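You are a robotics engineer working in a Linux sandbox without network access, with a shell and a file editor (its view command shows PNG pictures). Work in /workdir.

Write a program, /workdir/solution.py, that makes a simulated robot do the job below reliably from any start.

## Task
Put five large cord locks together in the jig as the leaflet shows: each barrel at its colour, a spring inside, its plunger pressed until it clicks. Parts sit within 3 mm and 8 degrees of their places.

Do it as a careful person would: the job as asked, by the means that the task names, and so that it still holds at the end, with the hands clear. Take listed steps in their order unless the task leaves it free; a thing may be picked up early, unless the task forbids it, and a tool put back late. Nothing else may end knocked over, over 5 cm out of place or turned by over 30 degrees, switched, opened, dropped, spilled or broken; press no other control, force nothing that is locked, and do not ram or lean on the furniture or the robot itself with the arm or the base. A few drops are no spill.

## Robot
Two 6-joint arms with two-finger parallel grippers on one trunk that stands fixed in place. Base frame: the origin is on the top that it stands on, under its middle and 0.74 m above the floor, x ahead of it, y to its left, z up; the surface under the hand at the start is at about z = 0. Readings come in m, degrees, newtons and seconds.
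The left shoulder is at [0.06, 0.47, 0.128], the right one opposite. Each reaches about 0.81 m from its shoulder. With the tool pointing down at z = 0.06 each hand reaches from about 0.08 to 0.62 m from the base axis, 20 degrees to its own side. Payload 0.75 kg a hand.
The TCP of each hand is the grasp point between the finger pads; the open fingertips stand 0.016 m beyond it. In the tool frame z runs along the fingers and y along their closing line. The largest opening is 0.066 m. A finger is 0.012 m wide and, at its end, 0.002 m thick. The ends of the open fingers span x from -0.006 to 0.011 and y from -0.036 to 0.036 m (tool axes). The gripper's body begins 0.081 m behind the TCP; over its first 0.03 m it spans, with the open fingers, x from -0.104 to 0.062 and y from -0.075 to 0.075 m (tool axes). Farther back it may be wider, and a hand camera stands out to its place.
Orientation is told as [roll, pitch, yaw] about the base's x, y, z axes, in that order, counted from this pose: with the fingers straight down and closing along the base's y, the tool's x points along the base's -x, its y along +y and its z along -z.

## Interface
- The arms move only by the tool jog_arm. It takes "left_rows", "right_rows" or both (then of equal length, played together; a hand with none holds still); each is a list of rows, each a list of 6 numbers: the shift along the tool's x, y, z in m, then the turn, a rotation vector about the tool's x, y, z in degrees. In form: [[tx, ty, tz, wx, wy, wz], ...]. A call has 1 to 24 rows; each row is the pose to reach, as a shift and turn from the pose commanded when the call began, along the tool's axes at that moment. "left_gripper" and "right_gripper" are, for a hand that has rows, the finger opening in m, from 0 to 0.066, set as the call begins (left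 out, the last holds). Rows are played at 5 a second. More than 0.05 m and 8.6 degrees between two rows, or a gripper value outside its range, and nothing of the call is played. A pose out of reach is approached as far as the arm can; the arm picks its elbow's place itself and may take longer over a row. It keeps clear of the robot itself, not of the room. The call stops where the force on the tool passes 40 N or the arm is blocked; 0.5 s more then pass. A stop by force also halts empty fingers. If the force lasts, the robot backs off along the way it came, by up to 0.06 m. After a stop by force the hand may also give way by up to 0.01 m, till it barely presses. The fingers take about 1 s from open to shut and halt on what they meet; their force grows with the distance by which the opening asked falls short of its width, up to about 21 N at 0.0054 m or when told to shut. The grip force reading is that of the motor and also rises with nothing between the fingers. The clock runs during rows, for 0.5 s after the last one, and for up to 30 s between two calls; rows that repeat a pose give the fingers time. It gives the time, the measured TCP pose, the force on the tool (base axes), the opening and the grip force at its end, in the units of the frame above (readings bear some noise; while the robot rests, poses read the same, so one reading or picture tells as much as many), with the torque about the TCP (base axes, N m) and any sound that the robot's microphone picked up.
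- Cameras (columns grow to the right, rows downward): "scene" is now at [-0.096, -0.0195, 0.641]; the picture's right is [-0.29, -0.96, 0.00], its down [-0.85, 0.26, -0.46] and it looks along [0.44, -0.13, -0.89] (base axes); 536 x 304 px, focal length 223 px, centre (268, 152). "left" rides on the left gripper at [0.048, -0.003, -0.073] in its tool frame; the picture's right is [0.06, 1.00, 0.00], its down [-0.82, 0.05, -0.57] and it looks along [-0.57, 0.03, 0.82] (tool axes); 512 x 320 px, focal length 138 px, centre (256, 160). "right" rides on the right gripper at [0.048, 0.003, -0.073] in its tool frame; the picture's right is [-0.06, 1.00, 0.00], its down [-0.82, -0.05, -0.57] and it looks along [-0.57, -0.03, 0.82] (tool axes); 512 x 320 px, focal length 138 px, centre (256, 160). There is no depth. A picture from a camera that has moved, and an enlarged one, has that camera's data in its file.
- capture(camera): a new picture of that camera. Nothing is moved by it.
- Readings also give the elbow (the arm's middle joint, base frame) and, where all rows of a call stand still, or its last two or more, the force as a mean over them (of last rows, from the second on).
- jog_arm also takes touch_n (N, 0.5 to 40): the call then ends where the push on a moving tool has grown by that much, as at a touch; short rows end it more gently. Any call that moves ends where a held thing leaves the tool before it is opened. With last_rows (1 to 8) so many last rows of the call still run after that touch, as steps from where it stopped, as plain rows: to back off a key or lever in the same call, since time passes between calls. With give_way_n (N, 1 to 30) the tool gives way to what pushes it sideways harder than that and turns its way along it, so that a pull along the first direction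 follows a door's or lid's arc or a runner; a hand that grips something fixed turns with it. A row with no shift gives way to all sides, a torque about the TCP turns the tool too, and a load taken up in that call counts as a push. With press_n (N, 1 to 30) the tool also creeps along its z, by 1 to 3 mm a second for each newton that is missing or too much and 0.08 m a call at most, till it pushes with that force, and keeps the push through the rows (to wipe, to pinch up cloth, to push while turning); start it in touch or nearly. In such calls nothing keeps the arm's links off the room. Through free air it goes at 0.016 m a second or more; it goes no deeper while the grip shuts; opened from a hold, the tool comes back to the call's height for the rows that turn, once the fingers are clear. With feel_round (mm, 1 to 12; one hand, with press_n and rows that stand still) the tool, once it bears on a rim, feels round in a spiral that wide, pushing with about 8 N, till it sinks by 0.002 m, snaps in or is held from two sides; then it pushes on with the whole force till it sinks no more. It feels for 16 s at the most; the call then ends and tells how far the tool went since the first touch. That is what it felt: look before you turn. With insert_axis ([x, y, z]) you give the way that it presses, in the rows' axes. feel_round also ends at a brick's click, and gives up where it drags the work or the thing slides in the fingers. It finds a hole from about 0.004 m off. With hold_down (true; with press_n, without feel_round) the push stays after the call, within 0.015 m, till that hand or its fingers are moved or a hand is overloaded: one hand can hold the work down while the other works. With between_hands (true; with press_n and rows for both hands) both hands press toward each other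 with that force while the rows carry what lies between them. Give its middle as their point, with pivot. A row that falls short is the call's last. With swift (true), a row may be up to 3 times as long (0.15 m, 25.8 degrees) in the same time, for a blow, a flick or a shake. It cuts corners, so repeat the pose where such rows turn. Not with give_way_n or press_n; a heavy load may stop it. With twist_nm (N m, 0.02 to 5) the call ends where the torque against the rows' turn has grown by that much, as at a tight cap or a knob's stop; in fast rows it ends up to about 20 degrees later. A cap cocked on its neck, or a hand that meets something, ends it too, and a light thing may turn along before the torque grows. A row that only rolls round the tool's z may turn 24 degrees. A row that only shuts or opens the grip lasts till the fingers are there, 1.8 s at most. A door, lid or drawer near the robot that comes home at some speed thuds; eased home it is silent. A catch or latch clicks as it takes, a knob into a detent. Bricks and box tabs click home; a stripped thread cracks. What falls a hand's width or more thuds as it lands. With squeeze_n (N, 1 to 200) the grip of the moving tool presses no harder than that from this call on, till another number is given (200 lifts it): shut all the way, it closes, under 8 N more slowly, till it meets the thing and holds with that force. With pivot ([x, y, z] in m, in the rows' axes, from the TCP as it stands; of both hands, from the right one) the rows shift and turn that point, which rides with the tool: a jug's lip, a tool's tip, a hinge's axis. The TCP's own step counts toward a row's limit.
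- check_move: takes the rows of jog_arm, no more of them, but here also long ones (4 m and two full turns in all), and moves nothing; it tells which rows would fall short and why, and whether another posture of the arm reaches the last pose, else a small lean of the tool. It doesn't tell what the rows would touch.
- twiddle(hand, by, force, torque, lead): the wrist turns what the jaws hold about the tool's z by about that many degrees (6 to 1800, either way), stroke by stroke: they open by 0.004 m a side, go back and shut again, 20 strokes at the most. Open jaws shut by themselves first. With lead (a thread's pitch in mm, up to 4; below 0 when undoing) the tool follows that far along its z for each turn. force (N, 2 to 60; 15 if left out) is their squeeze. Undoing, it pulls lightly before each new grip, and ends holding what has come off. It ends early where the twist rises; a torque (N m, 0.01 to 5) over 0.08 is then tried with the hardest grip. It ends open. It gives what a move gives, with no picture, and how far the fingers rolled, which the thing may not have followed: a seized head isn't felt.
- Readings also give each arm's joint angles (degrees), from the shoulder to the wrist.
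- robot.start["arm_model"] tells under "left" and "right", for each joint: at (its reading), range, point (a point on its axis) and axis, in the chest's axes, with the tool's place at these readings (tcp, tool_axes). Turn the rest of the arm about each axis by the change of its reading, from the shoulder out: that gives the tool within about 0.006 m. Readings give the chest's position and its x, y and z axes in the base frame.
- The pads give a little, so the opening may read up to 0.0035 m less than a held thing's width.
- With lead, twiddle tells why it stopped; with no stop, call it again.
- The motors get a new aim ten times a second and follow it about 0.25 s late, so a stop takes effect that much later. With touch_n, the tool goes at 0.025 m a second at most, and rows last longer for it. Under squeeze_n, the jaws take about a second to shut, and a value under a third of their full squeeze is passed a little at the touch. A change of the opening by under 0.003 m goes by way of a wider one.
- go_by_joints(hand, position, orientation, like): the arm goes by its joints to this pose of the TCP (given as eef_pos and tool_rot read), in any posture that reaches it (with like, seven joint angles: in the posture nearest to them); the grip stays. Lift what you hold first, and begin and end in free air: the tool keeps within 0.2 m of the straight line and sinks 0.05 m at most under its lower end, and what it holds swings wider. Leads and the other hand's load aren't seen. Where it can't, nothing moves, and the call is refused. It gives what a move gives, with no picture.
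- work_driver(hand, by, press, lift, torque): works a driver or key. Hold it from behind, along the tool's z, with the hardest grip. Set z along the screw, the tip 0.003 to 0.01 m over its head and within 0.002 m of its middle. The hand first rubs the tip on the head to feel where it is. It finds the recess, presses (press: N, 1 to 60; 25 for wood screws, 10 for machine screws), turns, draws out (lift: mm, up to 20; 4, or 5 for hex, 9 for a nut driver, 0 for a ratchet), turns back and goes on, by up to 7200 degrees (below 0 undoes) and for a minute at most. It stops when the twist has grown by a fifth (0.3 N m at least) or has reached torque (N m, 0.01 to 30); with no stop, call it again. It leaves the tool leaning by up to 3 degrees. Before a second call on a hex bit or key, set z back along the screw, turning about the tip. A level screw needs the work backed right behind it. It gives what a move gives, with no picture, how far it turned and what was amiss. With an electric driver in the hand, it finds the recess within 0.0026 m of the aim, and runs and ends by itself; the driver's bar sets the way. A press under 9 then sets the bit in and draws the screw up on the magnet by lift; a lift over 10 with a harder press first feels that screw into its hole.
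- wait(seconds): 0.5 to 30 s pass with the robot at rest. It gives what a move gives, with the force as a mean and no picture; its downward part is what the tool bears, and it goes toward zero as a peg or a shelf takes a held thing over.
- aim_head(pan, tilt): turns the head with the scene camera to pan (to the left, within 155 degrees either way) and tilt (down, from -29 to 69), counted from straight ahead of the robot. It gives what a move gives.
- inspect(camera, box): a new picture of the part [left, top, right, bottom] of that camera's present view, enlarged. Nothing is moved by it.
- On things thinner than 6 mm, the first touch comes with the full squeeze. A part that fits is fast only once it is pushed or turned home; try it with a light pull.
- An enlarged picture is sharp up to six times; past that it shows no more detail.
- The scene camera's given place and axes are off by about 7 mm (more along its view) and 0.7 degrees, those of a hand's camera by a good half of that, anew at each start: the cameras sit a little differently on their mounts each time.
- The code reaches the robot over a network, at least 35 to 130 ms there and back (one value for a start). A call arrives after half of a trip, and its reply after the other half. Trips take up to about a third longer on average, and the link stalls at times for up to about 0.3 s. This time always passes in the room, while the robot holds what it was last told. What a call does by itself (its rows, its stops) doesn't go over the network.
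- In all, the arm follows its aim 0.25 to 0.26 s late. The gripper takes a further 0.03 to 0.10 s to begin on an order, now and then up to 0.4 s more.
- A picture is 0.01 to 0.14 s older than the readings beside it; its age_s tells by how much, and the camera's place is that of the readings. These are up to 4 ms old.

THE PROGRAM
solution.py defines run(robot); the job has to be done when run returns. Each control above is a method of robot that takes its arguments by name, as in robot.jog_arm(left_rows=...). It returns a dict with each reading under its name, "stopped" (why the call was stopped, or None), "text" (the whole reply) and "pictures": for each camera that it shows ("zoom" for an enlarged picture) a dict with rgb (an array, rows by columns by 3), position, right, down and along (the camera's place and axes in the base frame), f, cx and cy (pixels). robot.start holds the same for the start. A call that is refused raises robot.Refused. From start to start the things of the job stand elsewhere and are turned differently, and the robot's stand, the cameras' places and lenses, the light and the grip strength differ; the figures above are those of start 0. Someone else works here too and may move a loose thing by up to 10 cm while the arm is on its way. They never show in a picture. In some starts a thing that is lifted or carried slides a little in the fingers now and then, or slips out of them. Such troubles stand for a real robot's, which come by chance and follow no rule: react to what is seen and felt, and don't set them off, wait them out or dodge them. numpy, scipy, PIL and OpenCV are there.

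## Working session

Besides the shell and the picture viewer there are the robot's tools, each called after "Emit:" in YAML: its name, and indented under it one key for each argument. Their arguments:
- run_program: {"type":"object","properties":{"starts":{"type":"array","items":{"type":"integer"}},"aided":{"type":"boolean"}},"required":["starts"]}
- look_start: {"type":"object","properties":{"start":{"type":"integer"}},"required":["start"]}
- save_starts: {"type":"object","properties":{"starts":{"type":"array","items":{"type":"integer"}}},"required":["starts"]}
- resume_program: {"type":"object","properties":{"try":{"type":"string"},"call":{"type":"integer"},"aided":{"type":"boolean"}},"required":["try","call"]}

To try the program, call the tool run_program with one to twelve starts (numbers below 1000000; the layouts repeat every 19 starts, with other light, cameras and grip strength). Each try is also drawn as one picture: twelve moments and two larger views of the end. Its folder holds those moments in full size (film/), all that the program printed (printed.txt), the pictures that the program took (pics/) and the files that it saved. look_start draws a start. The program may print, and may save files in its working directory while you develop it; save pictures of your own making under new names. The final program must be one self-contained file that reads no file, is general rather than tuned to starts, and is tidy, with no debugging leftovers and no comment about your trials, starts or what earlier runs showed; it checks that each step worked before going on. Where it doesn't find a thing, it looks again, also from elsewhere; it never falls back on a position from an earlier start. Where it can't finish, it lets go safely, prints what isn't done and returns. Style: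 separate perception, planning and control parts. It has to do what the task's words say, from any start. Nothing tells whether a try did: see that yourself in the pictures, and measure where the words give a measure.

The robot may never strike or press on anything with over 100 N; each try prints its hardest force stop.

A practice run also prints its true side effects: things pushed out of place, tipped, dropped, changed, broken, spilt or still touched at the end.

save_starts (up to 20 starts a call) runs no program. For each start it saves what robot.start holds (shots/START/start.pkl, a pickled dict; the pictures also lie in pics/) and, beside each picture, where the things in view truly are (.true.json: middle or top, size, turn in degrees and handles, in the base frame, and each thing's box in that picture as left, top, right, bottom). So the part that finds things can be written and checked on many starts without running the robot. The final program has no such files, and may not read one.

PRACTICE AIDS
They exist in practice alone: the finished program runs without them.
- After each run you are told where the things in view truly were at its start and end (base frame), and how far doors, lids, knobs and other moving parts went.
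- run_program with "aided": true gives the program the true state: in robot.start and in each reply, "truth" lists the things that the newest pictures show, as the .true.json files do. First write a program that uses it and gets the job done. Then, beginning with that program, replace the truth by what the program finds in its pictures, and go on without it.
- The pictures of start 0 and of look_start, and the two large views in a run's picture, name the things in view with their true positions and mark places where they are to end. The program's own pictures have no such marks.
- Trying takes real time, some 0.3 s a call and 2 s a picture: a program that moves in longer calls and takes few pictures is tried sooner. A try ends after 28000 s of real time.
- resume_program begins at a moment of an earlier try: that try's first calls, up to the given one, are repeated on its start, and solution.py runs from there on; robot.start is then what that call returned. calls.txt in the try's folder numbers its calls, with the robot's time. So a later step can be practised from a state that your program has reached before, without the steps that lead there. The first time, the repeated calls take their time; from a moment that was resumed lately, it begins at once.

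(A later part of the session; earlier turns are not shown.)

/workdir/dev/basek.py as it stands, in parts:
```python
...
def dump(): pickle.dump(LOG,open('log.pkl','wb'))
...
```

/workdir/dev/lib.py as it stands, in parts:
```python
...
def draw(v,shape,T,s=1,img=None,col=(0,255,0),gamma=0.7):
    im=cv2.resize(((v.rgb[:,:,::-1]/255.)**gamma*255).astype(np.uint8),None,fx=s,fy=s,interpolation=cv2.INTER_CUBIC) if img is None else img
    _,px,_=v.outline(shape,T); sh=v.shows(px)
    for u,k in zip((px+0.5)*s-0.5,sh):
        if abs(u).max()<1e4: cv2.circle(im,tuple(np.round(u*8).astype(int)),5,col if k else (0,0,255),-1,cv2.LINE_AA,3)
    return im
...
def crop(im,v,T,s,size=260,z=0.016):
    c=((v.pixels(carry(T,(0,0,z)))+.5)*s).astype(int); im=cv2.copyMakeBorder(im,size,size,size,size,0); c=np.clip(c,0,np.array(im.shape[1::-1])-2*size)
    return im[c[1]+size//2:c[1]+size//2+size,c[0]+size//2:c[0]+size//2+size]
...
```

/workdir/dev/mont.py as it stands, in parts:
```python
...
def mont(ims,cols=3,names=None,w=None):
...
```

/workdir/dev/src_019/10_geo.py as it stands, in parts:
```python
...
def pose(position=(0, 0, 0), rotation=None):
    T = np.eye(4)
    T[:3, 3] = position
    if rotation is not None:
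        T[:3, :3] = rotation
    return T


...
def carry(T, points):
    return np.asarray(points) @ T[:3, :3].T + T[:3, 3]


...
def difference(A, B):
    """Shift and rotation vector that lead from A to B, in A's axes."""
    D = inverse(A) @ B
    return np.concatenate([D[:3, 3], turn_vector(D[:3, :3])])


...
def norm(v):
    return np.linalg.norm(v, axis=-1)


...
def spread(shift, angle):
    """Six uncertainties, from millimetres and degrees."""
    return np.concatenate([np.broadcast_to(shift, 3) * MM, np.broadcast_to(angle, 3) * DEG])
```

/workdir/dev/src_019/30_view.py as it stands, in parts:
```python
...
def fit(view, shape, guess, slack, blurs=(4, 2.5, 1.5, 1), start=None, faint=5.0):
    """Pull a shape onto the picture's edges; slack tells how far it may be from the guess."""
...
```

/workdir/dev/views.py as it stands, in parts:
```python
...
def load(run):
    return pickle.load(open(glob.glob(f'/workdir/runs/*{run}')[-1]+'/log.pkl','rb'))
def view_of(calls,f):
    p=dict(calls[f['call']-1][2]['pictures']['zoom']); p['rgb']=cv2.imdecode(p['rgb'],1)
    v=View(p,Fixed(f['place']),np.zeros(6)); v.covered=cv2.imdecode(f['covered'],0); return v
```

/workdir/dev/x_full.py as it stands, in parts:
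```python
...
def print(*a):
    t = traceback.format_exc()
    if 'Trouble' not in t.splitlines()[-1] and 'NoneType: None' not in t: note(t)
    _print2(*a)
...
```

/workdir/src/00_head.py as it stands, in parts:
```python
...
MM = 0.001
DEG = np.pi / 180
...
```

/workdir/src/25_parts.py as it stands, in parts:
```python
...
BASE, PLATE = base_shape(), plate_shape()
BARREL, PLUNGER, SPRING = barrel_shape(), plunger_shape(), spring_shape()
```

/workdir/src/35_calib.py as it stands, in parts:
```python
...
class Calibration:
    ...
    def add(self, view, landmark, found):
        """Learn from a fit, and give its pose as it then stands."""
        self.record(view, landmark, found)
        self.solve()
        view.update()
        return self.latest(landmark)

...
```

```bash
cd /workdir && cat src/70_job.py
```

```text
# ----------------------------------------------------------------------------------
# Planning: the steps of the job and their checks
# ----------------------------------------------------------------------------------

HARDEST_PUSH = 25.0
MOST_TRIES = 8
HEAD_VIEWS = ((0, 60), (20, 55), (-20, 55), (0, 68))
# The hands' first looks: yaw, lean and roll, and how far off and how tilted things may then seem.
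HAND_VIEWS = ((0, 0, 0), (-50, -15, 0), (50, 0, 15), (-100, -20, -10), (100, 12, 0), (0, -25, -15))
DOUBTS = ((0.04, 5), (0.025, 3), (0.014, 2))


class Job:
    def __init__(self, robot):
        self.robot = Link(robot)
        self.arms = [Arm(self.robot, side) for side in ("left", "right")]
        self.bench = Bench(self.robot, self.arms)
        self.planner = Planner(self.arms, self.bench)
        self.out, self.upset = list(self.arms), True

    # Getting about

    def above(self, arm, tool):
        return aloft(tool, arm.held, arm.load.shape) if arm.load else aloft(tool)

    def rise(self, arm):
        arm.lift(self.above(arm, arm.tool))

    def travel(self, arm, target, **options):
        """Bring a hand over a pose, with the other hand out of the way."""
        self.park(but=arm)
        self.out, above = [arm], self.above(arm, target)
        arm.prepare(target)
        arm.land(above, **options)
        arm.learn(above, 1.0)

    def park(self, but=None):
        for arm in [arm for arm in self.out if arm is not but]:
            x, y = arm.chain.shoulder[:2]
            arm.move(flat(x + 0.15, y, 0.25) @ DOWN)
            arm.anchor()
            self.out.remove(arm)

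    # Looking round

    def survey(self):
        self.park()
        for angles in HEAD_VIEWS:
            try:
                return self.bench.survey(self.bench.scene(*angles))
            except Trouble as trouble:
                print(f"Looking again: {trouble}.")
        raise Trouble("the jig and its plate can't be found")

    def seek(self, thing):
        """Look for a missing part from above with each hand, and then to both sides."""
        for arm, y in zip(self.arms, (0.13, -0.13)):
            if thing.pose is None:
                self.travel(arm, flat(0.3, y, 0.2) @ DOWN @ swung(-30), opening=WIDEST)
                self.bench.seek(self.bench.overview(arm))
        for pan in (35, -35):
            if thing.pose is None:
                self.park()
                self.bench.seek(self.bench.scene(pan, 55))
        if thing.pose is None:
            raise Trouble(f"the {thing} isn't in sight")

    def calibrate(self, arm):
        """Look at the base and the plate from several sides."""
        bench, seen = self.bench, 0
        for index, angles in enumerate(HAND_VIEWS):
            with self.attempt():
                self.recover()
                for thing in [bench.plate] * (seen > 1 and index != 4) + [bench.jig]:
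                    tool = self.planner.viewpoint(arm, thing, *angles)
                    if tool is not None:
                        self.travel(arm, tool)
                        if seen == 0:
                            bench.see_fingers(arm)
                        bench.see_block(arm, thing, *DOUBTS[min(seen, 2)])
                        bench.refresh()
                        seen += 1
                        break
        if seen < 2:
            raise Trouble(f"the {arm.side} hand can't get a good look at the jig")

    # Handling a part

    def see(self, arm, thing, reach):
        if thing.in_jig:
            self.bench.see_seated(arm, thing)
        elif thing.shape is PLATE:
            self.bench.see_block(arm, thing, reach, 1)
        else:
            self.bench.see_part(arm, thing, reach)

    def grasp(self, arm, thing, grip):
        hover, opening = (HANDLING[thing.shape].depth + 6) * MM, opening_for(thing.shape)
        self.travel(arm, thing.pose @ grip, opening=opening)
        self.see(arm, thing, 18 * MM)
        for _ in range(3):
            arm.settle(raised(thing.pose @ grip, hover), TIPS, 1.0 * MM, tries=5)
            self.see(arm, thing, 4 * MM)
            if arm.miss(raised(thing.pose @ grip, hover), TIPS) < 1.5 * MM:
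                break
        else:
            raise Trouble(f"the hand doesn't come to rest over the {thing}")
        arm.sink(thing.pose @ grip)
        arm.held = inverse(arm.tool) @ thing.pose
        arm.grip(0.0)
        if not arm.holds(thing.shape):
            arm.grip(opening)
            raise Trouble(f"the fingers missed the {thing}")
        arm.load, arm.origin, thing.pose = thing, None if thing.in_jig else levelled(thing.pose), None

    def take_up(self, arm):
        self.bench.record(arm.load, False)
        arm.load.renew()
        self.rise(arm)
        self.bench.see_load(arm)

    def let_go(self, arm):
        """Open the fingers and lift the hand; gives where the part was left."""
        arm.ease()
        place, opening = arm.tool @ arm.held, opening_for(arm.load.shape)
        for _ in range(3):
            arm.grip(opening)
            if arm.width > opening - 4 * MM:
                break
            arm.glide(raised(arm.tool, 6 * MM))
        arm.load = None
        self.rise(arm)
        return place

    def set_down(self, arm, spot):
        thing = arm.load
        self.travel(arm, spot @ inverse(arm.held))
        with contextlib.suppress(Trouble):
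            self.bench.see_load(arm)
        arm.settle(raised(spot, 8 * MM) @ inverse(arm.held), TIPS, 2 * MM, tries=3)
        arm.sink(raised(spot, -2 * MM) @ inverse(arm.held))
        thing.pose = levelled(self.let_go(arm))

    def unload(self, arm):
        """Lift a hand clear. What it holds stays in the jig if it is in, or else goes on a free spot."""
        arm.note(self.robot.wait(seconds=1))
        if arm.load and (arm.load.in_jig or arm.width < arm.load.shape.size[1] / 2):
            self.let_go(arm)
        else:
            self.rise(arm)
        if arm.load:
            self.set_down(arm, self.planner.resting_place(arm))

    # Putting a part into the jig

    def over_seat(self, arm, height, aside=0.0):
        """The tool's pose that has the held part's foot over its place, so many millimetres high."""
        x, y, _ = arm.load.seat
        return self.bench.jig.pose @ pose((x, y + aside, height * MM)) @ inverse(arm.held)

    def view_pins(self, arm, grip):
        """Measure the base from where the hand will hold the plate, which then hides it."""
        tool = aloft(self.planner.seat_of(self.bench.plate) @ grip)
        poses = [tool @ pose((shift, 0, 0)) for shift in (0.045, 0.02)]
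        self.travel(arm, next((T for T in poses if self.planner.posture_cost(arm, T) < 4), tool),
                    opening=WIDEST)
        self.bench.jig.renew()
        self.bench.see_block(arm, self.bench.jig, 12 * MM, 0.7)

    def approach(self, arm):
        """Carry a part over its place, and find the jig from there."""
        thing, bench = arm.load, self.bench
        mouth = HANDLING[thing.shape].mouth
        if thing.shape is PLATE:
            sides = [self.above(arm, self.over_seat(arm, mouth, aside)) for aside in (-0.05, 0.05)]
            self.travel(arm, min(sides, key=lambda T: self.planner.posture_cost(arm, T)))
            bench.see_load(arm)
            bench.confirm_jig(arm)
        self.travel(arm, self.over_seat(arm, mouth))
        bench.see_load(arm)
        if thing.shape is not PLATE:
            bench.jig.renew()
            bench.see_block(arm, bench.jig, 12 * MM, 0.7, bench.surroundings(thing))

    def align(self, arm):
        """Bring the part's foot to rest just over the mouth of its place."""
        thing, bench = arm.load, self.bench
        way, foot = HANDLING[thing.shape], oblong(*thing.shape.size[:2] * 0.45, 0)
        for _ in range(4):
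            arm.settle(self.over_seat(arm, way.mouth + 4), carry(arm.held, foot),
                       0.8 * way.within * MM, (way.clear - way.mouth) * MM)
            bench.see_load(arm)
            if thing.shape is not PLATE:
                bench.see_block(arm, bench.jig, 4 * MM, 0.7, bench.surroundings(thing))
            if arm.miss(self.over_seat(arm, way.mouth + 4), carry(arm.held, foot)) < way.within * MM:
                break

    def lower(self, arm, height):
        """Lower the part till its foot is at this height, wiggling it if it sticks; false if it stays."""
        target = self.over_seat(arm, height)
        arm.sink(target)
        for radius in (3 * MM, 5 * MM, 4 * MM):
            if arm.excess(target) > 3.5 * MM:
                if arm.force[2] < arm.FIRM:
                    arm.push(target)
                arm.wiggle(radius)
        return arm.excess(target) < 3.5 * MM

    def enter(self, arm):
        """Bring the part's foot into its place; if it lands on an edge, aim again."""
        thing = arm.load
        for _ in range(4):
            self.align(arm)
            if thing.shape is SPRING:
                tips = carry(inverse(arm.held), TIPS * (1, 0, 1))[:, 2].min() / MM
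                height = RIM + 1.5 - tips
            else:
                height = HANDLING[thing.shape].mouth - 7.5
            if self.lower(arm, height):
                return self.bench.record(thing, True)
            self.rise(arm)
            self.bench.see_load(arm)
        raise Trouble(f"the {thing} doesn't enter its place")

    def press(self, arm):
        """Push a plunger down in small steps until it has clicked, or the push is as hard as may be."""
        thing, clicks = arm.load, self.robot.clicks
        target = self.over_seat(arm, HANDLING[PLUNGER].home)
        arm.sink(raised(target, 2 * MM))
        for _ in range(12):
            clicked = self.robot.clicks > clicks
            arm.push(target)
            if clicked or arm.force[2] > HARDEST_PUSH or arm.excess(target) < -12 * MM:
                break
        thing.clicked |= self.robot.clicks > clicks

    def bring_home(self, arm):
        """Push a part that has entered its place down to its seat, and let go of it."""
        shape = arm.load.shape
        if shape is PLUNGER:
            self.press(arm)
        elif shape is not SPRING:
            self.lower(arm, HANDLING[shape].home)
            if arm.force[2] < arm.FIRM / 2:
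                arm.push(self.over_seat(arm, HANDLING[shape].home))
        self.let_go(arm)

    def insert(self, arm):
        self.approach(arm)
        self.enter(arm)
        self.bring_home(arm)

    def fetch(self, thing):
        """Take a part from the table into the jig, or to a spot from where that is easier."""
        if thing.pose is None:
            self.seek(thing)
        self.bench.refresh()
        plan = self.planner.plan(thing)
        thing.pose = plan.start
        if thing.shape is PLATE and plan.spot is None:
            self.view_pins(plan.arm, plan.grip)
        self.grasp(plan.arm, thing, plan.grip)
        self.take_up(plan.arm)
        if plan.spot is None:
            self.insert(plan.arm)
            self.check(plan.arm, thing)
        else:
            self.set_down(plan.arm, plan.spot)

    # Checking a part in the jig, and putting it right

    def check(self, arm, thing):
        """Look whether a part sits as it should; the hand is over its place."""
        if thing.shape is SPRING:
            self.travel(arm, self.planner.overhead(arm, carry(self.bench.jig.pose, thing.seat)))
            thing.flaw = self.bench.see_spring(arm, thing)
        else:
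            allowed = 1.5 * MM if thing.shape is PLUNGER and not thing.clicked else 3 * MM
            thing.flaw = self.bench.see_seated(arm, thing) > allowed
        if not thing.flaw:
            thing.done, thing.pose = True, None

    def mend(self, thing):
        """Look at a part in the jig again, and put it right if it isn't."""
        handled = self.bench.mate(thing, BARREL) if thing.shape is SPRING else thing
        _, arm, _, grip, _ = min(self.planner.puts(handled), key=cost_of)
        self.travel(arm, self.planner.seat_of(handled) @ grip, opening=opening_for(handled.shape))
        self.check(arm, thing)
        if thing.done:
            return
        handled.pose = handled.pose if handled is thing else self.planner.seat_of(handled)
        self.grasp(arm, handled, grip)
        if thing.shape is SPRING:
            self.take_up(arm)
            self.tip(arm, thing.flaw)
            self.insert(arm)
        elif thing.tries % 3:
            self.bring_home(arm)
        else:
            self.take_up(arm)
            self.set_down(arm, self.planner.resting_place(arm))
            if thing.shape is PLUNGER:
                self.bench.mate(thing, SPRING).done = False

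    def tip(self, arm, lean):
        """Tip a barrel against the way that its spring leans, so that this slides into its well."""
        tipped = pose(rotation=turn((0, -lean * 65 * DEG, 0))) @ inverse(arm.held)
        places = turned(flat(0.3, arm.chain.shoulder[1] / 3, 0.18), range(0, 360, 30))
        place = min(places, key=lambda T: sum(self.planner.posture_cost(arm, T @ tool)
                                              for tool in (tipped, inverse(arm.held))))
        for tool in (inverse(arm.held), tipped, inverse(arm.held)):
            arm.move(place @ tool)

    # The whole job

    @contextlib.contextmanager
    def attempt(self):
        try:
            yield
        except (Trouble, ValueError, cv2.error) as trouble:
            print(f"Again: {trouble}.")
            self.upset = True

    def recover(self):
        """After a step that didn't work: empty the hands and look the table over."""
        if self.upset:
            for arm in self.out:
                self.unload(arm)
            self.survey()
            self.upset = False

    def next_part(self):
        """The first part in the leaflet's order that is still to do and has all that goes under it."""
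        for index, part in enumerate(self.bench.parts):
            under = [p for p in self.bench.parts[:index] if p.colour in (None, part.colour)]
            if not part.done and part.tries < MOST_TRIES and all(p.done for p in under):
                return part
        return None

    def assemble(self):
        self.recover()
        for arm in self.arms:
            self.calibrate(arm)
        for thing in iter(self.next_part, None):
            thing.tries += 1
            with self.attempt():
                self.recover()
                if thing.in_jig:
                    self.mend(thing)
                else:
                    self.fetch(thing)

    def finish(self):
        """Let go of what is held, clear the hands away and tell what isn't done."""
        for _ in range(3):
            with self.attempt():
                for arm in self.out:
                    self.unload(arm)
                self.park()
        undone = [str(part) for part in self.bench.parts if not part.done]
        if len(self.bench.parts) == 1:
            undone.append("the five locks")
        print("Not done: " + ", ".join(undone) + "." if undone else "All five locks are put together.")


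def run(robot):
    job = Job(robot)
    try:
        job.assemble()
    except Trouble as trouble:
        print(f"Stopped: {trouble}.")
    finally:
        job.finish()
```

```bash
cd /workdir && cat dev/build.sh dev/rec.py dev/x_full.py dev/x_spring.py dev/ed.py dev/sum.py dev/views.py; ls dev runs | head -150
```

```text
#!/bin/bash
# usage: build.sh [extra files...]  -> solution.py
cd /workdir; cat src/[0-7]*.py "$@" > solution.py; python3 -c "import ast;ast.parse(open('solution.py').read())"
# ---- development recorder
import pickle, time, traceback
np.set_printoptions(precision=1, suppress=True, linewidth=200)
class Recorder:
    def __init__(s, robot):
        s.robot, s.start, s.Refused, s.calls = robot, robot.start, robot.Refused, []
    def __getattr__(s, name):
        def call(**k):
            try: r = getattr(s.robot, name)(**k)
            except s.robot.Refused as e:
                s.calls.append((name, k, ('refused', str(e)))); raise
            q = dict(r); q['pictures'] = {c: {**p, 'rgb': cv2.imencode('.png', np.ascontiguousarray(p['rgb']))[1]} for c, p in r.get('pictures', {}).items()}
            s.calls.append((name, dict(k), q)); return r
        return call
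    def save(s):
        pickle.dump((s.start, s.calls), open('log.pkl', 'wb'))
FITS = []
def _overlay(v, shape, T):
    im = ((v.rgb[:, :, ::-1] / 255.) ** 0.8 * 255).astype(np.uint8).copy()
    _, px, _ = v.outline(shape, T)
    for u, k in zip(px, v.shows(px)):
        if abs(u).max() < 1e4: cv2.circle(im, tuple(np.round(u * 8).astype(int)), 4, (0, 255, 0) if k else (0, 0, 255), -1, cv2.LINE_AA, 3)
    return im
_search = search
def search(view, shape, starts, reach, slack, *a, **k):
    f = _search(view, shape, starts, reach, slack, *a, **k)
    if view.joints is not None:
        d = difference(starts[0], f.pose) / spread(1, 1)
        FITS.append(dict(call=len(REC.calls), name=shape.name, q=f.quality, d=d, pose=f.pose, jpg=cv2.imencode('.jpg', _overlay(view, shape, f.pose))[1],
                         place=view.place.copy(), covered=cv2.imencode('.png', view.covered)[1], starts=starts, reach=reach, slack=slack))
    return f
def _save(s):
    pickle.dump((s.start, s.calls, FITS, NOTES), open('log.pkl', 'wb'))
Recorder.save = _save
NOTES = []
def note(*a): NOTES.append((len(REC.calls), ' '.join(str(x) for x in a)))
_land = Arm.land
def land(self, target, run=0.0, **o):
    _land(self, target, run, **o); d = difference(target, self.tool)
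    note('land', self.side[0], (self.tool[:3, 3] - target[:3, 3]) / MM, d[3:] / DEG, 'q', np.round(self.joints / DEG))
Arm.land = land
_glide = Arm.glide
def glide(self, target, *a, **o):
    r = _glide(self, target, *a, **o); d = difference(target, self.tool)
    note('glide', self.side[0], (self.tool[:3, 3] - target[:3, 3]) / MM, d[3:] / DEG, 'F', self.force, 'w', round(self.width / MM, 1)); return r
Arm.glide = glide
_plan = Planner.plan
def plan(self, thing):
    p = _plan(self, thing)
    note('PLAN', thing, p.arm.side, 'cost', round(p.cost, 1), 'lean', round(tilt_of(p.grip @ DOWN) / DEG), 'at', p.start[:2, 3] / MM, '' if p.spot is None else ('spot', p.spot[:2, 3] / MM)); return p
Planner.plan = plan
def record(robot):
    global REC
    REC = Recorder(robot); return REC
_print = print
def print(*a):
    note('PRINT', *a); _print(' '.join(map(str, a))[:110])
_see_load = Bench.see_load
def see_load(self, arm):
    _see_load(self, arm); h = arm.held
    note('held', carry(h, (0, 0, arm.load.shape.size[2] / 2)) / MM, np.arctan2(h[:2, 2], -h[2, 2]) / DEG)
Bench.see_load = see_load
_wiggle = Arm.wiggle
def wiggle(self, r):
    z = self.tool[:3, 3]; _wiggle(self, r); note('WIGGLE', r, (self.tool[:3, 3] - z) / MM, 'F', self.force)
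Arm.wiggle = wiggle
_check = Job.check
def check(self, arm, thing):
    _check(self, arm, thing); note('SEATED', thing, thing.done, thing.flaw, 'clicked' if thing.clicked else '')
Job.check = check
_seated = Bench.see_seated
def see_seated(self, arm, thing):
    g = _seated(self, arm, thing); note('gap', thing, round(g / MM, 1)); return g
Bench.see_seated = see_seated
_print2 = print
def print(*a):
    t = traceback.format_exc()
    if 'Trouble' not in t.splitlines()[-1] and 'NoneType: None' not in t: note(t)
    _print2(*a)
_run = run
def run(robot):
    robot = record(robot)
    try: _run(robot)
    except Exception:
        note(traceback.format_exc()); _print2(traceback.format_exc()[-150:])
    robot.save()
_over = Job.over_seat
def provoked(job, thing): return thing is not None and thing.shape is SPRING and job.bench.parts.index(thing) in (7, 9)
def over_seat(self, arm, height, aside=0.0):
    if not provoked(self, arm.load): return _over(self, arm, height, aside)
    s = 1 if self.bench.parts.index(arm.load) == 7 else -1
    return pose(self.bench.jig.pose[:3, :3] @ (s * 2.2 * MM, 0, 0)) @ _over(self, arm, max(height, RIM), aside)
Job.over_seat = over_seat
_bh = Job.bring_home
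def bring_home(self, arm):
    note('EXP', provoked(self, arm.load)); _bh(self, arm)
Job.bring_home = bring_home
_fetch = Job.fetch
def fetch(self, thing):
    if self.bench.parts.index(thing) == 6 and thing.tries == 1:
        arm = self.out[0]; t = self.bench.parts[10]
        note('EMPTY')
        try: self.check(arm, t)
        except Trouble: pass
        t.done = False
    _fetch(self, thing)
Job.fetch = fetch
def sub(p,a,b,cnt=1):
    p='/workdir/src/'+p; s=open(p).read(); assert a in s,(p,a); open(p,'w').write(s.replace(a,b,cnt))
def between(p,a,b,new):
    p='/workdir/src/'+p; s=open(p).read(); i=s.index(a); j=s.index(b,i) if b else len(s); open(p,'w').write(s[:i]+new+s[j:])
# usage: sum.py NNN  -> one digest per run
import sys,pickle,glob,numpy as np,collections,re
for d in sorted(glob.glob(f'/workdir/runs/{sys.argv[1]}*'),key=lambda d:int(d.split('start')[1].split('_')[0])):
    try: start,calls,fits,notes=pickle.load(open(d+'/log.pkl','rb'))
    except Exception as e: print(d,e); continue
    q=collections.defaultdict(list)
    for f in fits: q[f['name']].append((round(float(f['q']),2),f['call']))
    print(d.split('/')[-1],len(calls),'minq',' '.join(f"{k[:4]}:{min(v)[0]}@{min(v)[1]}" for k,v in q.items()))
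    ev=[]
    for c,t in notes:
        if t.startswith('PRINT') or 'Traceback' in t: ev.append(f'{c} {t[-130:] if "Traceback" in t else t[6:90]}')
        if t.startswith('SEATED') and ' True' not in t.replace('False True',''): ev.append(f'{c} {t}')
        if t.startswith('WIGGLE'): ev.append(f'{c} '+' '.join(t.split()))
        if t.startswith('missing') and len(t)>11: ev.append(t)
        m=re.match(r'PLAN (.*) cost (\S+) lean (\d+)',t)
        if m and float(m[2])>3: ev.append(f'{c} {m[1]} cost {m[2]} lean {m[3]}'+(' relay' if 'spot' in t else ''))
    snd=[(i,r['heard']) for i,(n,k,r) in enumerate(calls,1) if isinstance(r,dict) and 'heard' in r]
    F=max(np.linalg.norm(r[s+'_wrist_force']) for n,k,r in calls if isinstance(r,dict) and 'left_wrist_force' in r for s in('left','right'))
    print('   ',collections.Counter(s for i,s in snd).most_common(),[x for x in snd if x[1]!='snap'],'Fmax',round(F))
    for e in ev: print('   ',e)
# the hand-camera views of recorded runs, with their first fit's data
exec(open('/workdir/dev/lib.py').read())
def load(run):
    return pickle.load(open(glob.glob(f'/workdir/runs/*{run}')[-1]+'/log.pkl','rb'))
def view_of(calls,f):
    p=dict(calls[f['call']-1][2]['pictures']['zoom']); p['rgb']=cv2.imdecode(p['rgb'],1)
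    v=View(p,Fixed(f['place']),np.zeros(6)); v.covered=cv2.imdecode(f['covered'],0); return v
dev:
a.png
b.png
ba.py
ba_base.py
ba_fing.py
ba_parts.py
ba_plate.py
ba_spring.py
base.py
basek.py
build.sh
det0.py
det1.py
drops.py
ed.py
fake.py
fit0.py
fits_017_start1.pkl
fits_017_start8.pkl
fr.py
kin.py
kinfit.py
lands.py
lay.py
lib.py
m.png
m1.png
m2.png
mont.py
mt.py
ov.py
pano.py
pic.py
plate1.py
plate_ba.pkl
reach.py
rec.py
rect.py
replay.py
show.py
src_019
sum.py
t1.py
t10.py
t2.py
t3.py
t4.py
t5.py
t6.py
t7.py
t8.py
t9.py
tr.py
views.py
x_data.py
x_first.py
x_full.py
x_spring.py
x_survey.py

runs:
002_start1
003_start1
004_start1
005_start1
006_start1
007_start1
007_start5
008_start1
008_start5
009_start1
009_start5
010_start1
010_start5
011_start1
011_start5
012_start1
012_start8
013_start19
013_start20
013_start22
013_start23
013_start26
013_start28
013_start29
013_start31
013_start33
013_start37
014_start1
015_start1
016_start1
016_start8
017_start1
017_start8
018_start0
018_start1
018_start2
018_start3
018_start4
018_start5
019_start10
019_start11
019_start12
019_start13
019_start14
019_start15
019_start16
019_start3
019_start6
019_start7
019_start8
019_start9
020_start12
020_start17
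020_start18
020_start6
020_start7
020_start8
```

```bash
cd /workdir && cat dev/lib.py dev/ov.py dev/show.py dev/t10.py; nproc; cat > dev/t11.py <<'E'
# see_load: staying fit against the best one
exec(open('/workdir/dev/views.py').read())
import sys, multiprocessing as mp
def job(run):
    start,calls,fits,notes=load(run); out=[]
    for f in fits:
        if f['name'] in('barrel','plunger','nest plate') and abs(f['reach'][2]-7*MM)<1e-6:
            shape={'barrel':BARREL,'plunger':PLUNGER,'nest plate':PLATE}[f['name']]
            v=view_of(calls,f); s=f['starts'][0]
            stay=fit(v,shape,s,f['slack'],(4,2.5,1.3,1),faint=4)
            tight=fit(v,shape,s,f['slack'],(1.5,1.2,1),faint=4)
            mid=np.array([0,0,shape.size[2]/2])
            d=lambda T:(norm(carry(T,mid)-carry(s,mid))/MM, norm(difference(s,T)[3:])/DEG)
            out.append((run,f['call'],f['name'],float(f['q']),*d(f['pose']),float(stay.quality),*d(stay.pose),float(tight.quality),*d(tight.pose)))
    return out
runs=[r.split('/')[-1] for r in sorted(glob.glob('/workdir/runs/019*')+glob.glob('/workdir/runs/02*'))]
with mp.Pool(4) as p: res=sum(p.map(job,runs),[])
pickle.dump(res,open('/workdir/dev/t11.pkl','wb'))
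for r in res:
    if r[4]>2.5 or r[5]>4: print(r[0],r[1],r[2],' best %.2f %.1fmm %.1f° | stay %.2f %.1f %.1f | tight %.2f %.1f %.1f'%r[3:])
print(len(res))
E
time python3 dev/t11.py
```

```text
import glob,pickle,sys,time
for f in sorted(glob.glob('/workdir/src/[0-7]*.py')): exec(open(f).read())
sys.path.insert(0,'/workdir/dev'); from mont import mont
np.set_printoptions(precision=2,suppress=True,linewidth=200)
class Fixed:
    def __init__(s,T): s.T=T
    def place(s,*a): return s.T
def mkview(l,rig=None):
    R=l['read']; pic=dict(rgb=l['rgb'],f=l['f'],cx=l['c'][0]+.5,cy=l['c'][1]+.5,position=R[:3,3],right=R[:3,0],down=R[:3,1],along=R[:3,2])
    return View(pic,rig or Fixed(l['place']),l.get('joints'))
def draw(v,shape,T,s=1,img=None,col=(0,255,0),gamma=0.7):
    im=cv2.resize(((v.rgb[:,:,::-1]/255.)**gamma*255).astype(np.uint8),None,fx=s,fy=s,interpolation=cv2.INTER_CUBIC) if img is None else img
    _,px,_=v.outline(shape,T); sh=v.shows(px)
    for u,k in zip((px+0.5)*s-0.5,sh):
        if abs(u).max()<1e4: cv2.circle(im,tuple(np.round(u*8).astype(int)),5,col if k else (0,0,255),-1,cv2.LINE_AA,3)
    return im
def bundle(views,Ts,make,th,free,scales=(3,2,1.5,1,1,1),faint=5,slack=spread(10,1.0),guess=None,per=None):
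    th=dict(th); T0=list(guess or Ts); Ts=list(Ts); W=np.diag(slack**-2.)
    for sc in scales:
      for rep in range(3):
        A=np.eye(len(free))*1; b=np.zeros(len(free)); keep=[]; rs=[]
        def shapes(i):
            mk=(lambda t:make(t,per[i])) if per else make
            S=mk(th); Ds=[]
            for k in free:
                for e in (0.003,-0.003):
                    S2=mk({**th,k:th[k]+e})
                    if len(S2.points)==len(S.points): break
                Ds.append((S2.points-S.points)/e)
            return S,Ds
        if not per: S,Ds=shapes(0)
        for i,(v,T) in enumerate(zip(views,Ts)):
            if per: S,Ds=shapes(i)
            seen=S.seen(carry(inverse(T),v.place[:3,3])); P,uv,n=v.outline(S,T); ok=v.shows(uv); P,uv,n=P[ok],uv[ok],n[ok]
            J=v.motion(T,P,n); D=np.array([(J[:,:3]*d[seen][ok]).sum(1) for d in Ds]).T
            pos,st=v.steps(uv,n,int(3*sc+1)); st=st**2/(st**2+faint**2)
            w=st*np.exp(-0.5*(pos/sc)**2); tot=w.sum(1); mu=(w*pos).sum(1)/(tot+1e-9); wt=tot/(tot+0.2)/sc**2
            H=np.linalg.inv(J.T@(J*wt[:,None])+W); g=J.T@(wt*mu)-W@difference(T0[i],T); B=J.T@(D*wt[:,None])
            A+=D.T@(D*wt[:,None])-B.T@H@B; b+=D.T@(wt*mu)-B.T@H@g; keep.append((H,g,B)); rs.append(mu[tot>0.3])
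        d=np.linalg.solve(A,b)
        for k,x in zip(free,d): th[k]+=x
        Ts=[T@nudge(H@(g-B@d)) for T,(H,g,B) in zip(Ts,keep)]
      print(sc,round(np.concatenate(rs).std(),3),{k:round(float(th[k]),2) for k in free})
    print('sd',np.sqrt(np.diag(np.linalg.inv(A))))
    return Ts,th
def load12(tag,dirs=('runs/012_start1','runs/012_start8')):
    out=[]
    for d in dirs:
        L,st,fl,TR=pickle.load(open('/workdir/'+d+'/log.pkl','rb')); rigs={}
        for s in fl: rigs[s]=Rig(Chain(st,s)); rigs[s].flaws=fl[s]
        out+=[(mkview(l,rigs[l['side']]),l,d) for l in L if any(t in l['tag'] for t in tag.split(','))]
    return out
def crop(im,v,T,s,size=260,z=0.016):
    c=((v.pixels(carry(T,(0,0,z)))+.5)*s).astype(int); im=cv2.copyMakeBorder(im,size,size,size,size,0); c=np.clip(c,0,np.array(im.shape[1::-1])-2*size)
    return im[c[1]+size//2:c[1]+size//2+size,c[0]+size//2:c[0]+size//2+size]
def load13(s):
    whole,tiles,tr=pickle.load(open(f'/workdir/runs/013_start{s}/log.pkl','rb'))
    img=np.zeros((304*4,536*4,3),np.uint8)
    for b,p in tiles: img[b[1]*4:b[3]*4,b[0]*4:b[2]*4]=p['rgb']
    b,p=tiles[0]; pic=dict(p,rgb=img[160:160+912],cx=p['cx']+b[0]*4,cy=p['cy'])
    st=pickle.load(open(f'/workdir/shots/{s%19}/start.pkl','rb'))
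    import json
    TR=list(tr)
    for f in glob.glob(f'/workdir/shots/{s%19}/pics/*.true.json'):
        for t in json.load(open(f))['things']:
            if not any(u['centre']==t['centre'] for u in TR): TR.append(t)
    return View(pic,Rig()),TR
S13=(19,20,22,23,26,28,29,31,33,37)
# usage: ov.py scale run:call[:name]...   overlays of these fits
import sys,pickle,glob,cv2,numpy as np
sys.path.insert(0,'/workdir/dev'); from mont import mont
s=float(sys.argv[1]); ims=[]; names=[]; cache={}
for a in sys.argv[2:]:
    r,cs,*nm=a.split(':'); d=sorted(glob.glob(f'/workdir/runs/*{r}'))[-1]
    if d not in cache: cache[d]=pickle.load(open(d+'/log.pkl','rb'))[2]
    for c in map(int,cs.split(',')):
        for f in cache[d]:
            if f['call']==c and (not nm or nm[0] in f['name']):
                ims.append(cv2.resize(cv2.imdecode(f['jpg'],1),None,fx=s,fy=s,interpolation=cv2.INTER_AREA)); names.append(f"{r} {c} {f['name']} {f['q']:.2f}")
cv2.imwrite('/workdir/dev/m.png',mont(ims,min(len(ims),int(1560//ims[0].shape[1])),names))
# usage: show.py run [from to]   prints the log;  show.py run from to pics -> montage of the fits
import sys,pickle,glob,cv2,numpy as np
sys.path.insert(0,'/workdir/dev'); from mont import mont
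np.set_printoptions(precision=1,suppress=True,linewidth=200)
d=sorted(glob.glob(f'/workdir/runs/*{sys.argv[1]}'))[-1]
start,calls,fits,notes=pickle.load(open(d+'/log.pkl','rb'))
a,b=(int(sys.argv[2]),int(sys.argv[3])) if len(sys.argv)>3 else (0,9999)
if len(sys.argv)>4:
    F=[f for f in fits if a<=f['call']<=b and (sys.argv[4]=='pics' or f['name'] in sys.argv[4])]
    s=0.75 if len(F)>9 else 1
    cv2.imwrite('/workdir/dev/m.png',mont([cv2.resize(cv2.imdecode(f['jpg'],1),None,fx=s,fy=s,interpolation=cv2.INTER_AREA) for f in F],4 if s<1 else 3,[f"{f['call']} {f['name']} {f['q']:.2f}" for f in F]))
else:
    L=[(c,1,t) for c,t in notes]+[(f['call'],0,f"  fit {f['name']} {f['q']:.2f} {f['d']}") for f in fits]
    for c,_,t in sorted(L,key=lambda l:l[:2]):
        if a<=c<=b: print(c,' '.join(t.split()).replace('[ ','[').replace(' ]',']'))
exec(open('/workdir/dev/views.py').read())
for run in sys.argv[1:]:
    s,c,F,n=load(run); out=[]; seen=set()
    for f in F:
        if f['name']=='spring' and 0.015<f['starts'][0][2,3]<0.03 and f['call'] not in seen:
            seen.add(f['call']); v=view_of(c,f)
            pts=np.concatenate([oval(r,r,SPRING_TOP) for r in (1,2,3,4,4.5,5)])*MM
            t=v.sample(v.tone,v.pixels(carry(f['starts'][0],pts))[None])[0]
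            out.append(f"{np.percentile(norm(t-np.median(t,0)),85):.0f}")
    print(run[-7:],*out,end=' | ')
2
019_start10 25 nest plate  best 0.77 3.4mm 3.0° | stay 0.84 3.4 3.0 | tight 0.84 3.4 3.0
019_start10 43 nest plate  best 0.73 7.3mm 2.0° | stay 0.27 1.5 1.6 | tight 0.27 1.0 1.6
019_start10 46 nest plate  best 0.75 3.1mm 1.0° | stay 0.85 3.1 1.0 | tight 0.85 3.0 1.0
019_start11 43 nest plate  best 0.78 4.9mm 0.8° | stay 0.82 4.9 0.8 | tight 0.54 3.1 2.0
019_start11 130 barrel  best 0.73 0.7mm 7.4° | stay 0.65 0.7 6.8 | tight 0.59 2.5 1.8
019_start11 478 plunger  best 0.70 0.3mm 5.7° | stay 0.66 0.3 5.7 | tight 0.70 0.4 5.9
019_start12 25 nest plate  best 0.80 4.0mm 1.8° | stay 0.85 4.0 1.8 | tight 0.86 4.0 1.8
019_start14 44 nest plate  best 0.65 7.2mm 0.3° | stay 0.70 7.0 0.4 | tight 0.47 5.0 1.6
019_start15 25 nest plate  best 0.71 2.6mm 1.1° | stay 0.81 2.6 1.1 | tight 0.81 2.6 1.1
019_start15 43 nest plate  best 0.61 2.6mm 0.9° | stay 0.70 2.7 0.9 | tight 0.71 2.7 0.9
019_start15 157 barrel  best 0.76 0.1mm 5.7° | stay 0.72 0.1 5.7 | tight 0.73 0.1 5.9
019_start16 25 nest plate  best 0.67 3.0mm 0.8° | stay 0.79 3.0 0.8 | tight 0.79 3.0 0.8
019_start16 34 nest plate  best 0.60 7.8mm 1.0° | stay 0.19 3.4 2.1 | tight 0.20 2.1 2.0
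019_start16 44 nest plate  best 0.80 3.3mm 0.5° | stay 0.88 3.4 0.4 | tight 0.87 3.4 0.4
019_start16 241 barrel  best 0.72 2.5mm 9.6° | stay 0.67 0.2 0.8 | tight 0.67 0.2 0.9
019_start16 261 barrel  best 0.77 1.8mm 4.9° | stay 0.73 1.8 4.9 | tight 0.57 0.8 0.4
019_start6 34 nest plate  best 0.66 3.5mm 0.6° | stay 0.75 3.5 0.6 | tight 0.37 3.9 2.8
019_start6 45 nest plate  best 0.82 3.1mm 1.7° | stay 0.88 3.1 1.7 | tight 0.88 3.1 1.7
019_start6 86 nest plate  best 0.92 0.3mm 5.7° | stay 0.88 0.3 5.7 | tight 0.88 0.3 5.7
019_start6 93 nest plate  best 0.84 0.3mm 5.1° | stay 0.80 0.3 5.1 | tight 0.80 0.3 5.1
019_start8 34 nest plate  best 0.75 3.1mm 0.4° | stay 0.83 3.0 0.4 | tight 0.83 3.0 0.4
019_start8 43 nest plate  best 0.65 2.7mm 0.3° | stay 0.73 2.6 0.3 | tight 0.74 2.6 0.3
019_start8 205 barrel  best 0.76 0.7mm 5.8° | stay 0.51 1.3 2.6 | tight 0.51 1.9 1.8
019_start9 25 nest plate  best 0.75 3.0mm 0.6° | stay 0.86 3.0 0.6 | tight 0.86 3.0 0.6
019_start9 34 nest plate  best 0.68 2.6mm 0.3° | stay 0.79 2.6 0.3 | tight 0.79 2.6 0.3
019_start9 43 nest plate  best 0.65 5.1mm 0.3° | stay 0.24 7.7 1.2 | tight 0.22 9.9 2.7
019_start9 447 plunger  best 0.79 1.7mm 4.1° | stay 0.73 0.3 1.4 | tight 0.73 0.2 0.8
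019_start9 452 plunger  best 0.80 1.5mm 4.4° | stay 0.76 1.5 4.4 | tight 0.76 1.5 4.1
019_start9 456 plunger  best 0.85 1.6mm 6.3° | stay 0.77 0.4 1.8 | tight 0.77 0.5 1.9
020_start12 31 nest plate  best 0.79 4.5mm 1.9° | stay 0.86 4.4 1.9 | tight 0.81 4.4 2.1
020_start12 429 plunger  best 0.90 2.5mm 0.8° | stay 0.86 2.5 0.8 | tight 0.15 0.6 1.3
020_start17 31 nest plate  best 0.78 5.0mm 0.9° | stay 0.87 5.0 0.9 | tight 0.87 5.0 0.9
020_start17 40 nest plate  best 0.72 2.6mm 0.9° | stay 0.81 2.6 0.9 | tight 0.81 2.6 0.9
020_start17 463 plunger  best 0.80 1.3mm 5.7° | stay 0.75 0.2 0.9 | tight 0.75 0.2 0.9
020_start17 541 plunger  best 0.81 1.9mm 5.0° | stay 0.72 0.2 0.8 | tight 0.78 0.4 1.4
020_start18 31 nest plate  best 0.75 3.4mm 1.1° | stay 0.85 3.4 1.1 | tight 0.85 3.4 1.1
020_start18 57 nest plate  best 0.75 2.7mm 0.6° | stay 0.83 2.7 0.6 | tight 0.83 2.7 0.6
020_start18 197 barrel  best 0.82 0.2mm 5.4° | stay 0.78 0.2 5.4 | tight 0.79 0.2 5.4
020_start6 49 nest plate  best 0.82 3.1mm 1.6° | stay 0.88 3.1 1.5 | tight 0.88 3.1 1.6
020_start6 547 plunger  best 0.70 4.4mm 11.1° | stay 0.64 0.1 0.3 | tight 0.64 0.1 0.3
020_start7 385 plunger  best 0.77 3.9mm 3.7° | stay 0.54 1.9 3.5 | tight 0.42 0.9 1.7
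020_start7 387 plunger  best 0.82 2.1mm 9.8° | stay 0.75 0.8 3.7 | tight 0.75 0.8 3.6
020_start8 40 nest plate  best 0.74 2.5mm 0.3° | stay 0.81 2.6 0.3 | tight 0.81 2.6 0.3
020_start8 244 barrel  best 0.73 1.7mm 5.6° | stay 0.68 0.5 1.4 | tight 0.67 0.5 1.4
689
real	0m13.900s
user	0m25.773s
sys	0m0.766s
```

```bash
cd /workdir && cat > dev/t12.py <<'E'
exec(open('/workdir/dev/views.py').read())
ims=[];names=[]
for a in sys.argv[1:]:
    run,c=a.split(':'); start,calls,fits,notes=load(run)
    for f in fits:
        if f['call']==int(c) and f['name'] in('barrel','plunger'):
            shape={'barrel':BARREL,'plunger':PLUNGER}[f['name']]
            v=view_of(calls,f); s=f['starts'][0]
            stay=fit(v,shape,s,f['slack'],(4,2.5,1.3,1),faint=4)
            for T,n in((None,'raw'),(stay.pose,'stay'),(f['pose'],'best')):
                im=draw(v,shape,T,1.5) if T is not None else cv2.resize(((v.rgb[:,:,::-1]/255.)**0.7*255).astype(np.uint8),None,fx=1.5,fy=1.5)
                ims.append(crop(im,v,s,1.5,250)); names.append(f'{a[4:]} {n}')
cv2.imwrite('/workdir/dev/m.png',mont(ims,6,names))
E
python3 dev/t12.py 019_start16:241 019_start9:447 019_start9:456 020_start17:463 020_start17:541 020_start7:387 020_start8:244 020_start6:547
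```

```text
(no output)
```

View /workdir/dev/m.png

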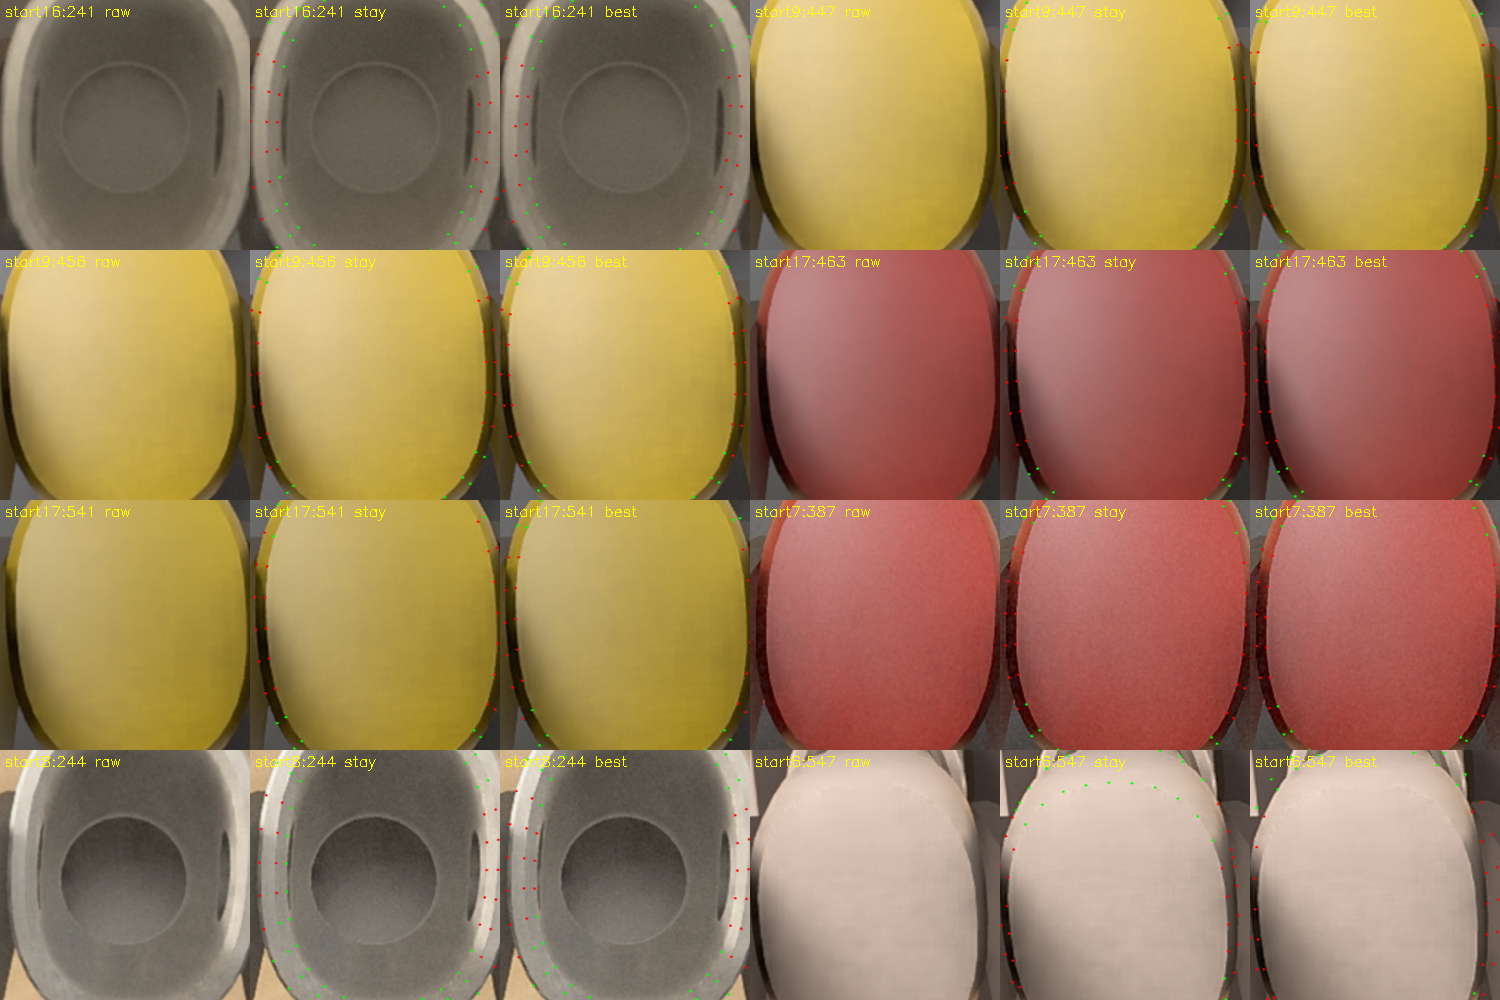

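```bash
cd /workdir && sed -i 's/ims.append(crop(im,v,s,1.5,250))/ims.append(cv2.resize(im[:,170:-170],None,fx=0.6,fy=0.6,interpolation=cv2.INTER_AREA))/; s/im=draw(v,shape,T,1.5)/im=big(v,shape,T)/' dev/t12.py && sed -i '2i def big(v,shape,T):\n    im=cv2.resize(((v.rgb[:,:,::-1]/255.)**0.7*255).astype(np.uint8),None,fx=1.5,fy=1.5); _,px,_=v.outline(shape,T)\n    for u,k in zip((px+.5)*1.5,v.shows(px)): cv2.circle(im,tuple(np.round(u).astype(int)),2,(0,255,0) if k else (255,0,0),-1)\n    return im' dev/t12.py && python3 dev/t12.py 019_start16:241 019_start9:447 019_start9:456 020_start17:463 020_start17:541 020_start7:387 020_start8:244 020_start6:547
```

```text
(no output)
```

View /workdir/dev/m.png

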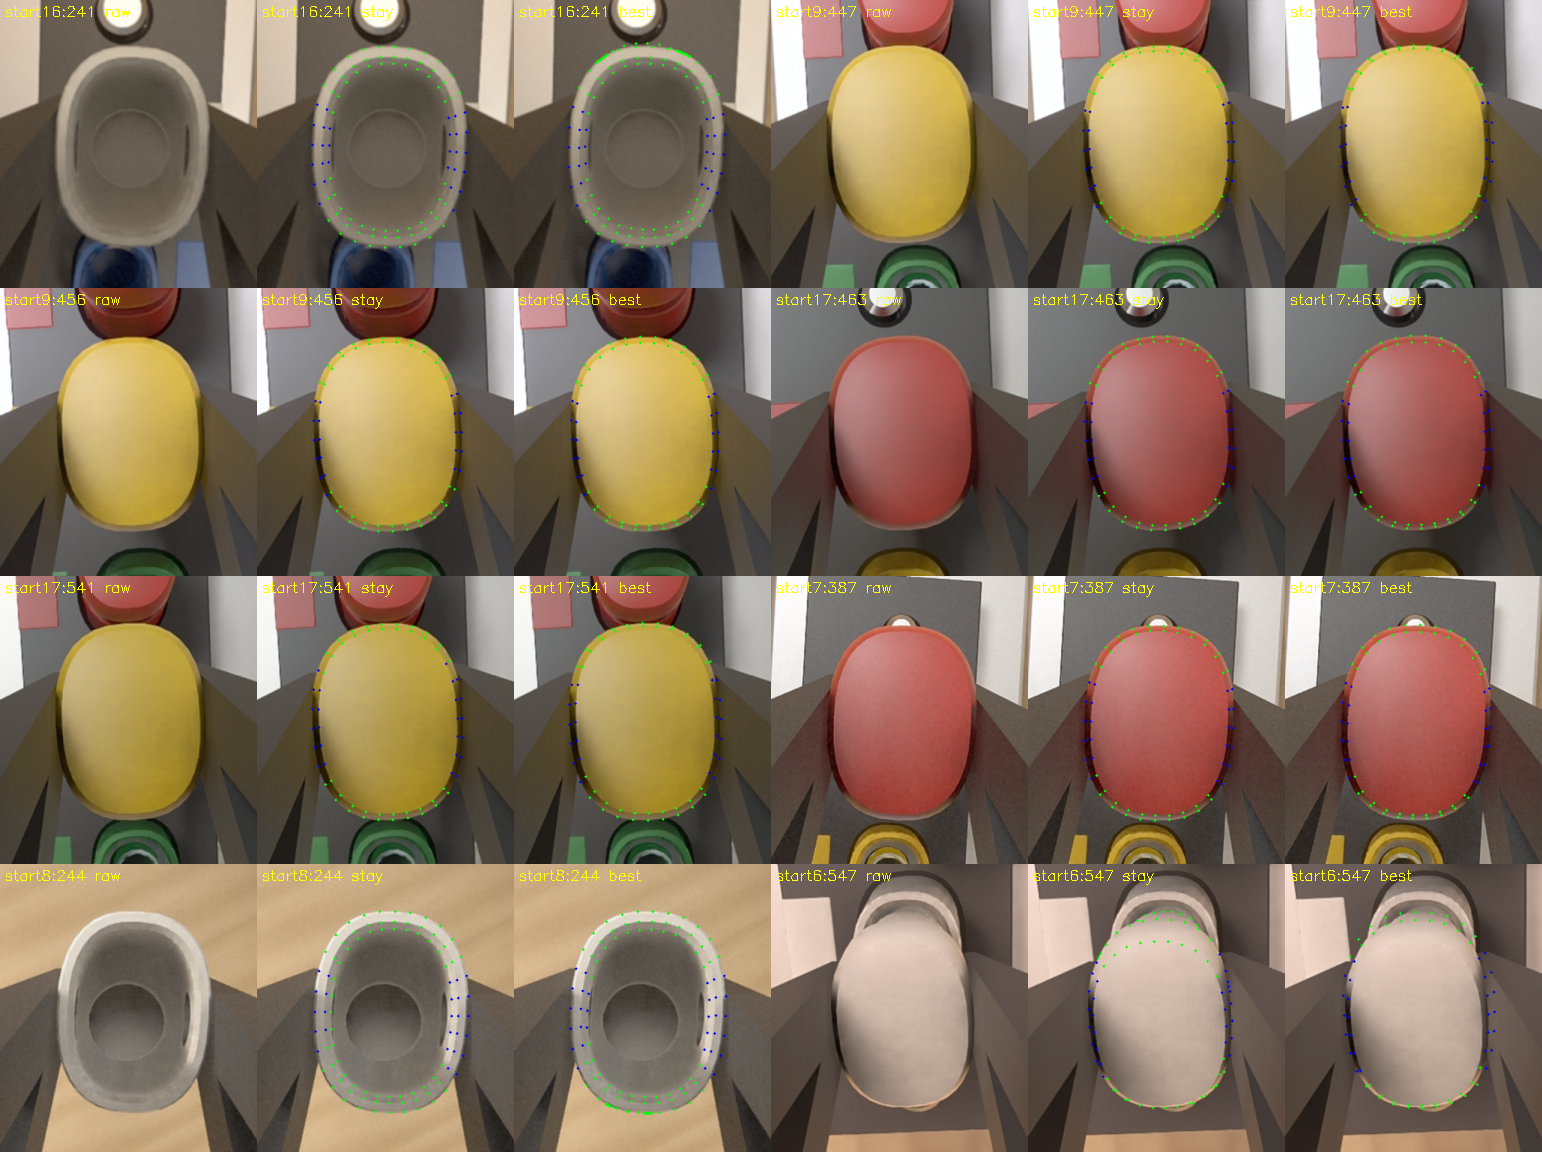

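```bash
cd /workdir && cat > dev/t13.py <<'E'
exec(open('/workdir/dev/views.py').read())
np.set_printoptions(precision=1,suppress=True)
for d in sorted(glob.glob('/workdir/runs/01[89]*')+glob.glob('/workdir/runs/02*')):
    run=d.split('/')[-1]; start,calls,fits,notes=load(run); held={c for c,t in notes if t.startswith('held')}
    lastplan=[(c,t) for c,t in notes if t.startswith('PLAN')]; first=set()
    for f in fits:
        if f['call'] in held and f['name']!='jig':
            shape={'barrel':BARREL,'plunger':PLUNGER,'nest plate':PLATE,'spring':SPRING}[f['name']]
            p=[x for x in lastplan if x[0]<=f['call']][-1]; isfirst=p[0] not in first; first.add(p[0])
            M=pose((0,0,shape.size[2]/2)); dd=difference(f['starts'][0]@M,f['pose']@M)/spread(1,1)
            if norm(dd[:3])>(2.5 if isfirst else 1.6) or norm(dd[3:])>4:
                print(run,f['call'],f['name'],'first' if isfirst else '     ','%.2f'%f['q'],dd, p[1].split('lean')[1][:3])
E
python3 dev/t13.py
```

```text
Traceback (most recent call last):
  File "/workdir/dev/t13.py", line 10, in <module>
    M=pose((0,0,shape.size[2]/2)); dd=difference(f['starts'][0]@M,f['pose']@M)/spread(1,1)
                                                 ~^^^^^^^^^^
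KeyError: 'starts'
```

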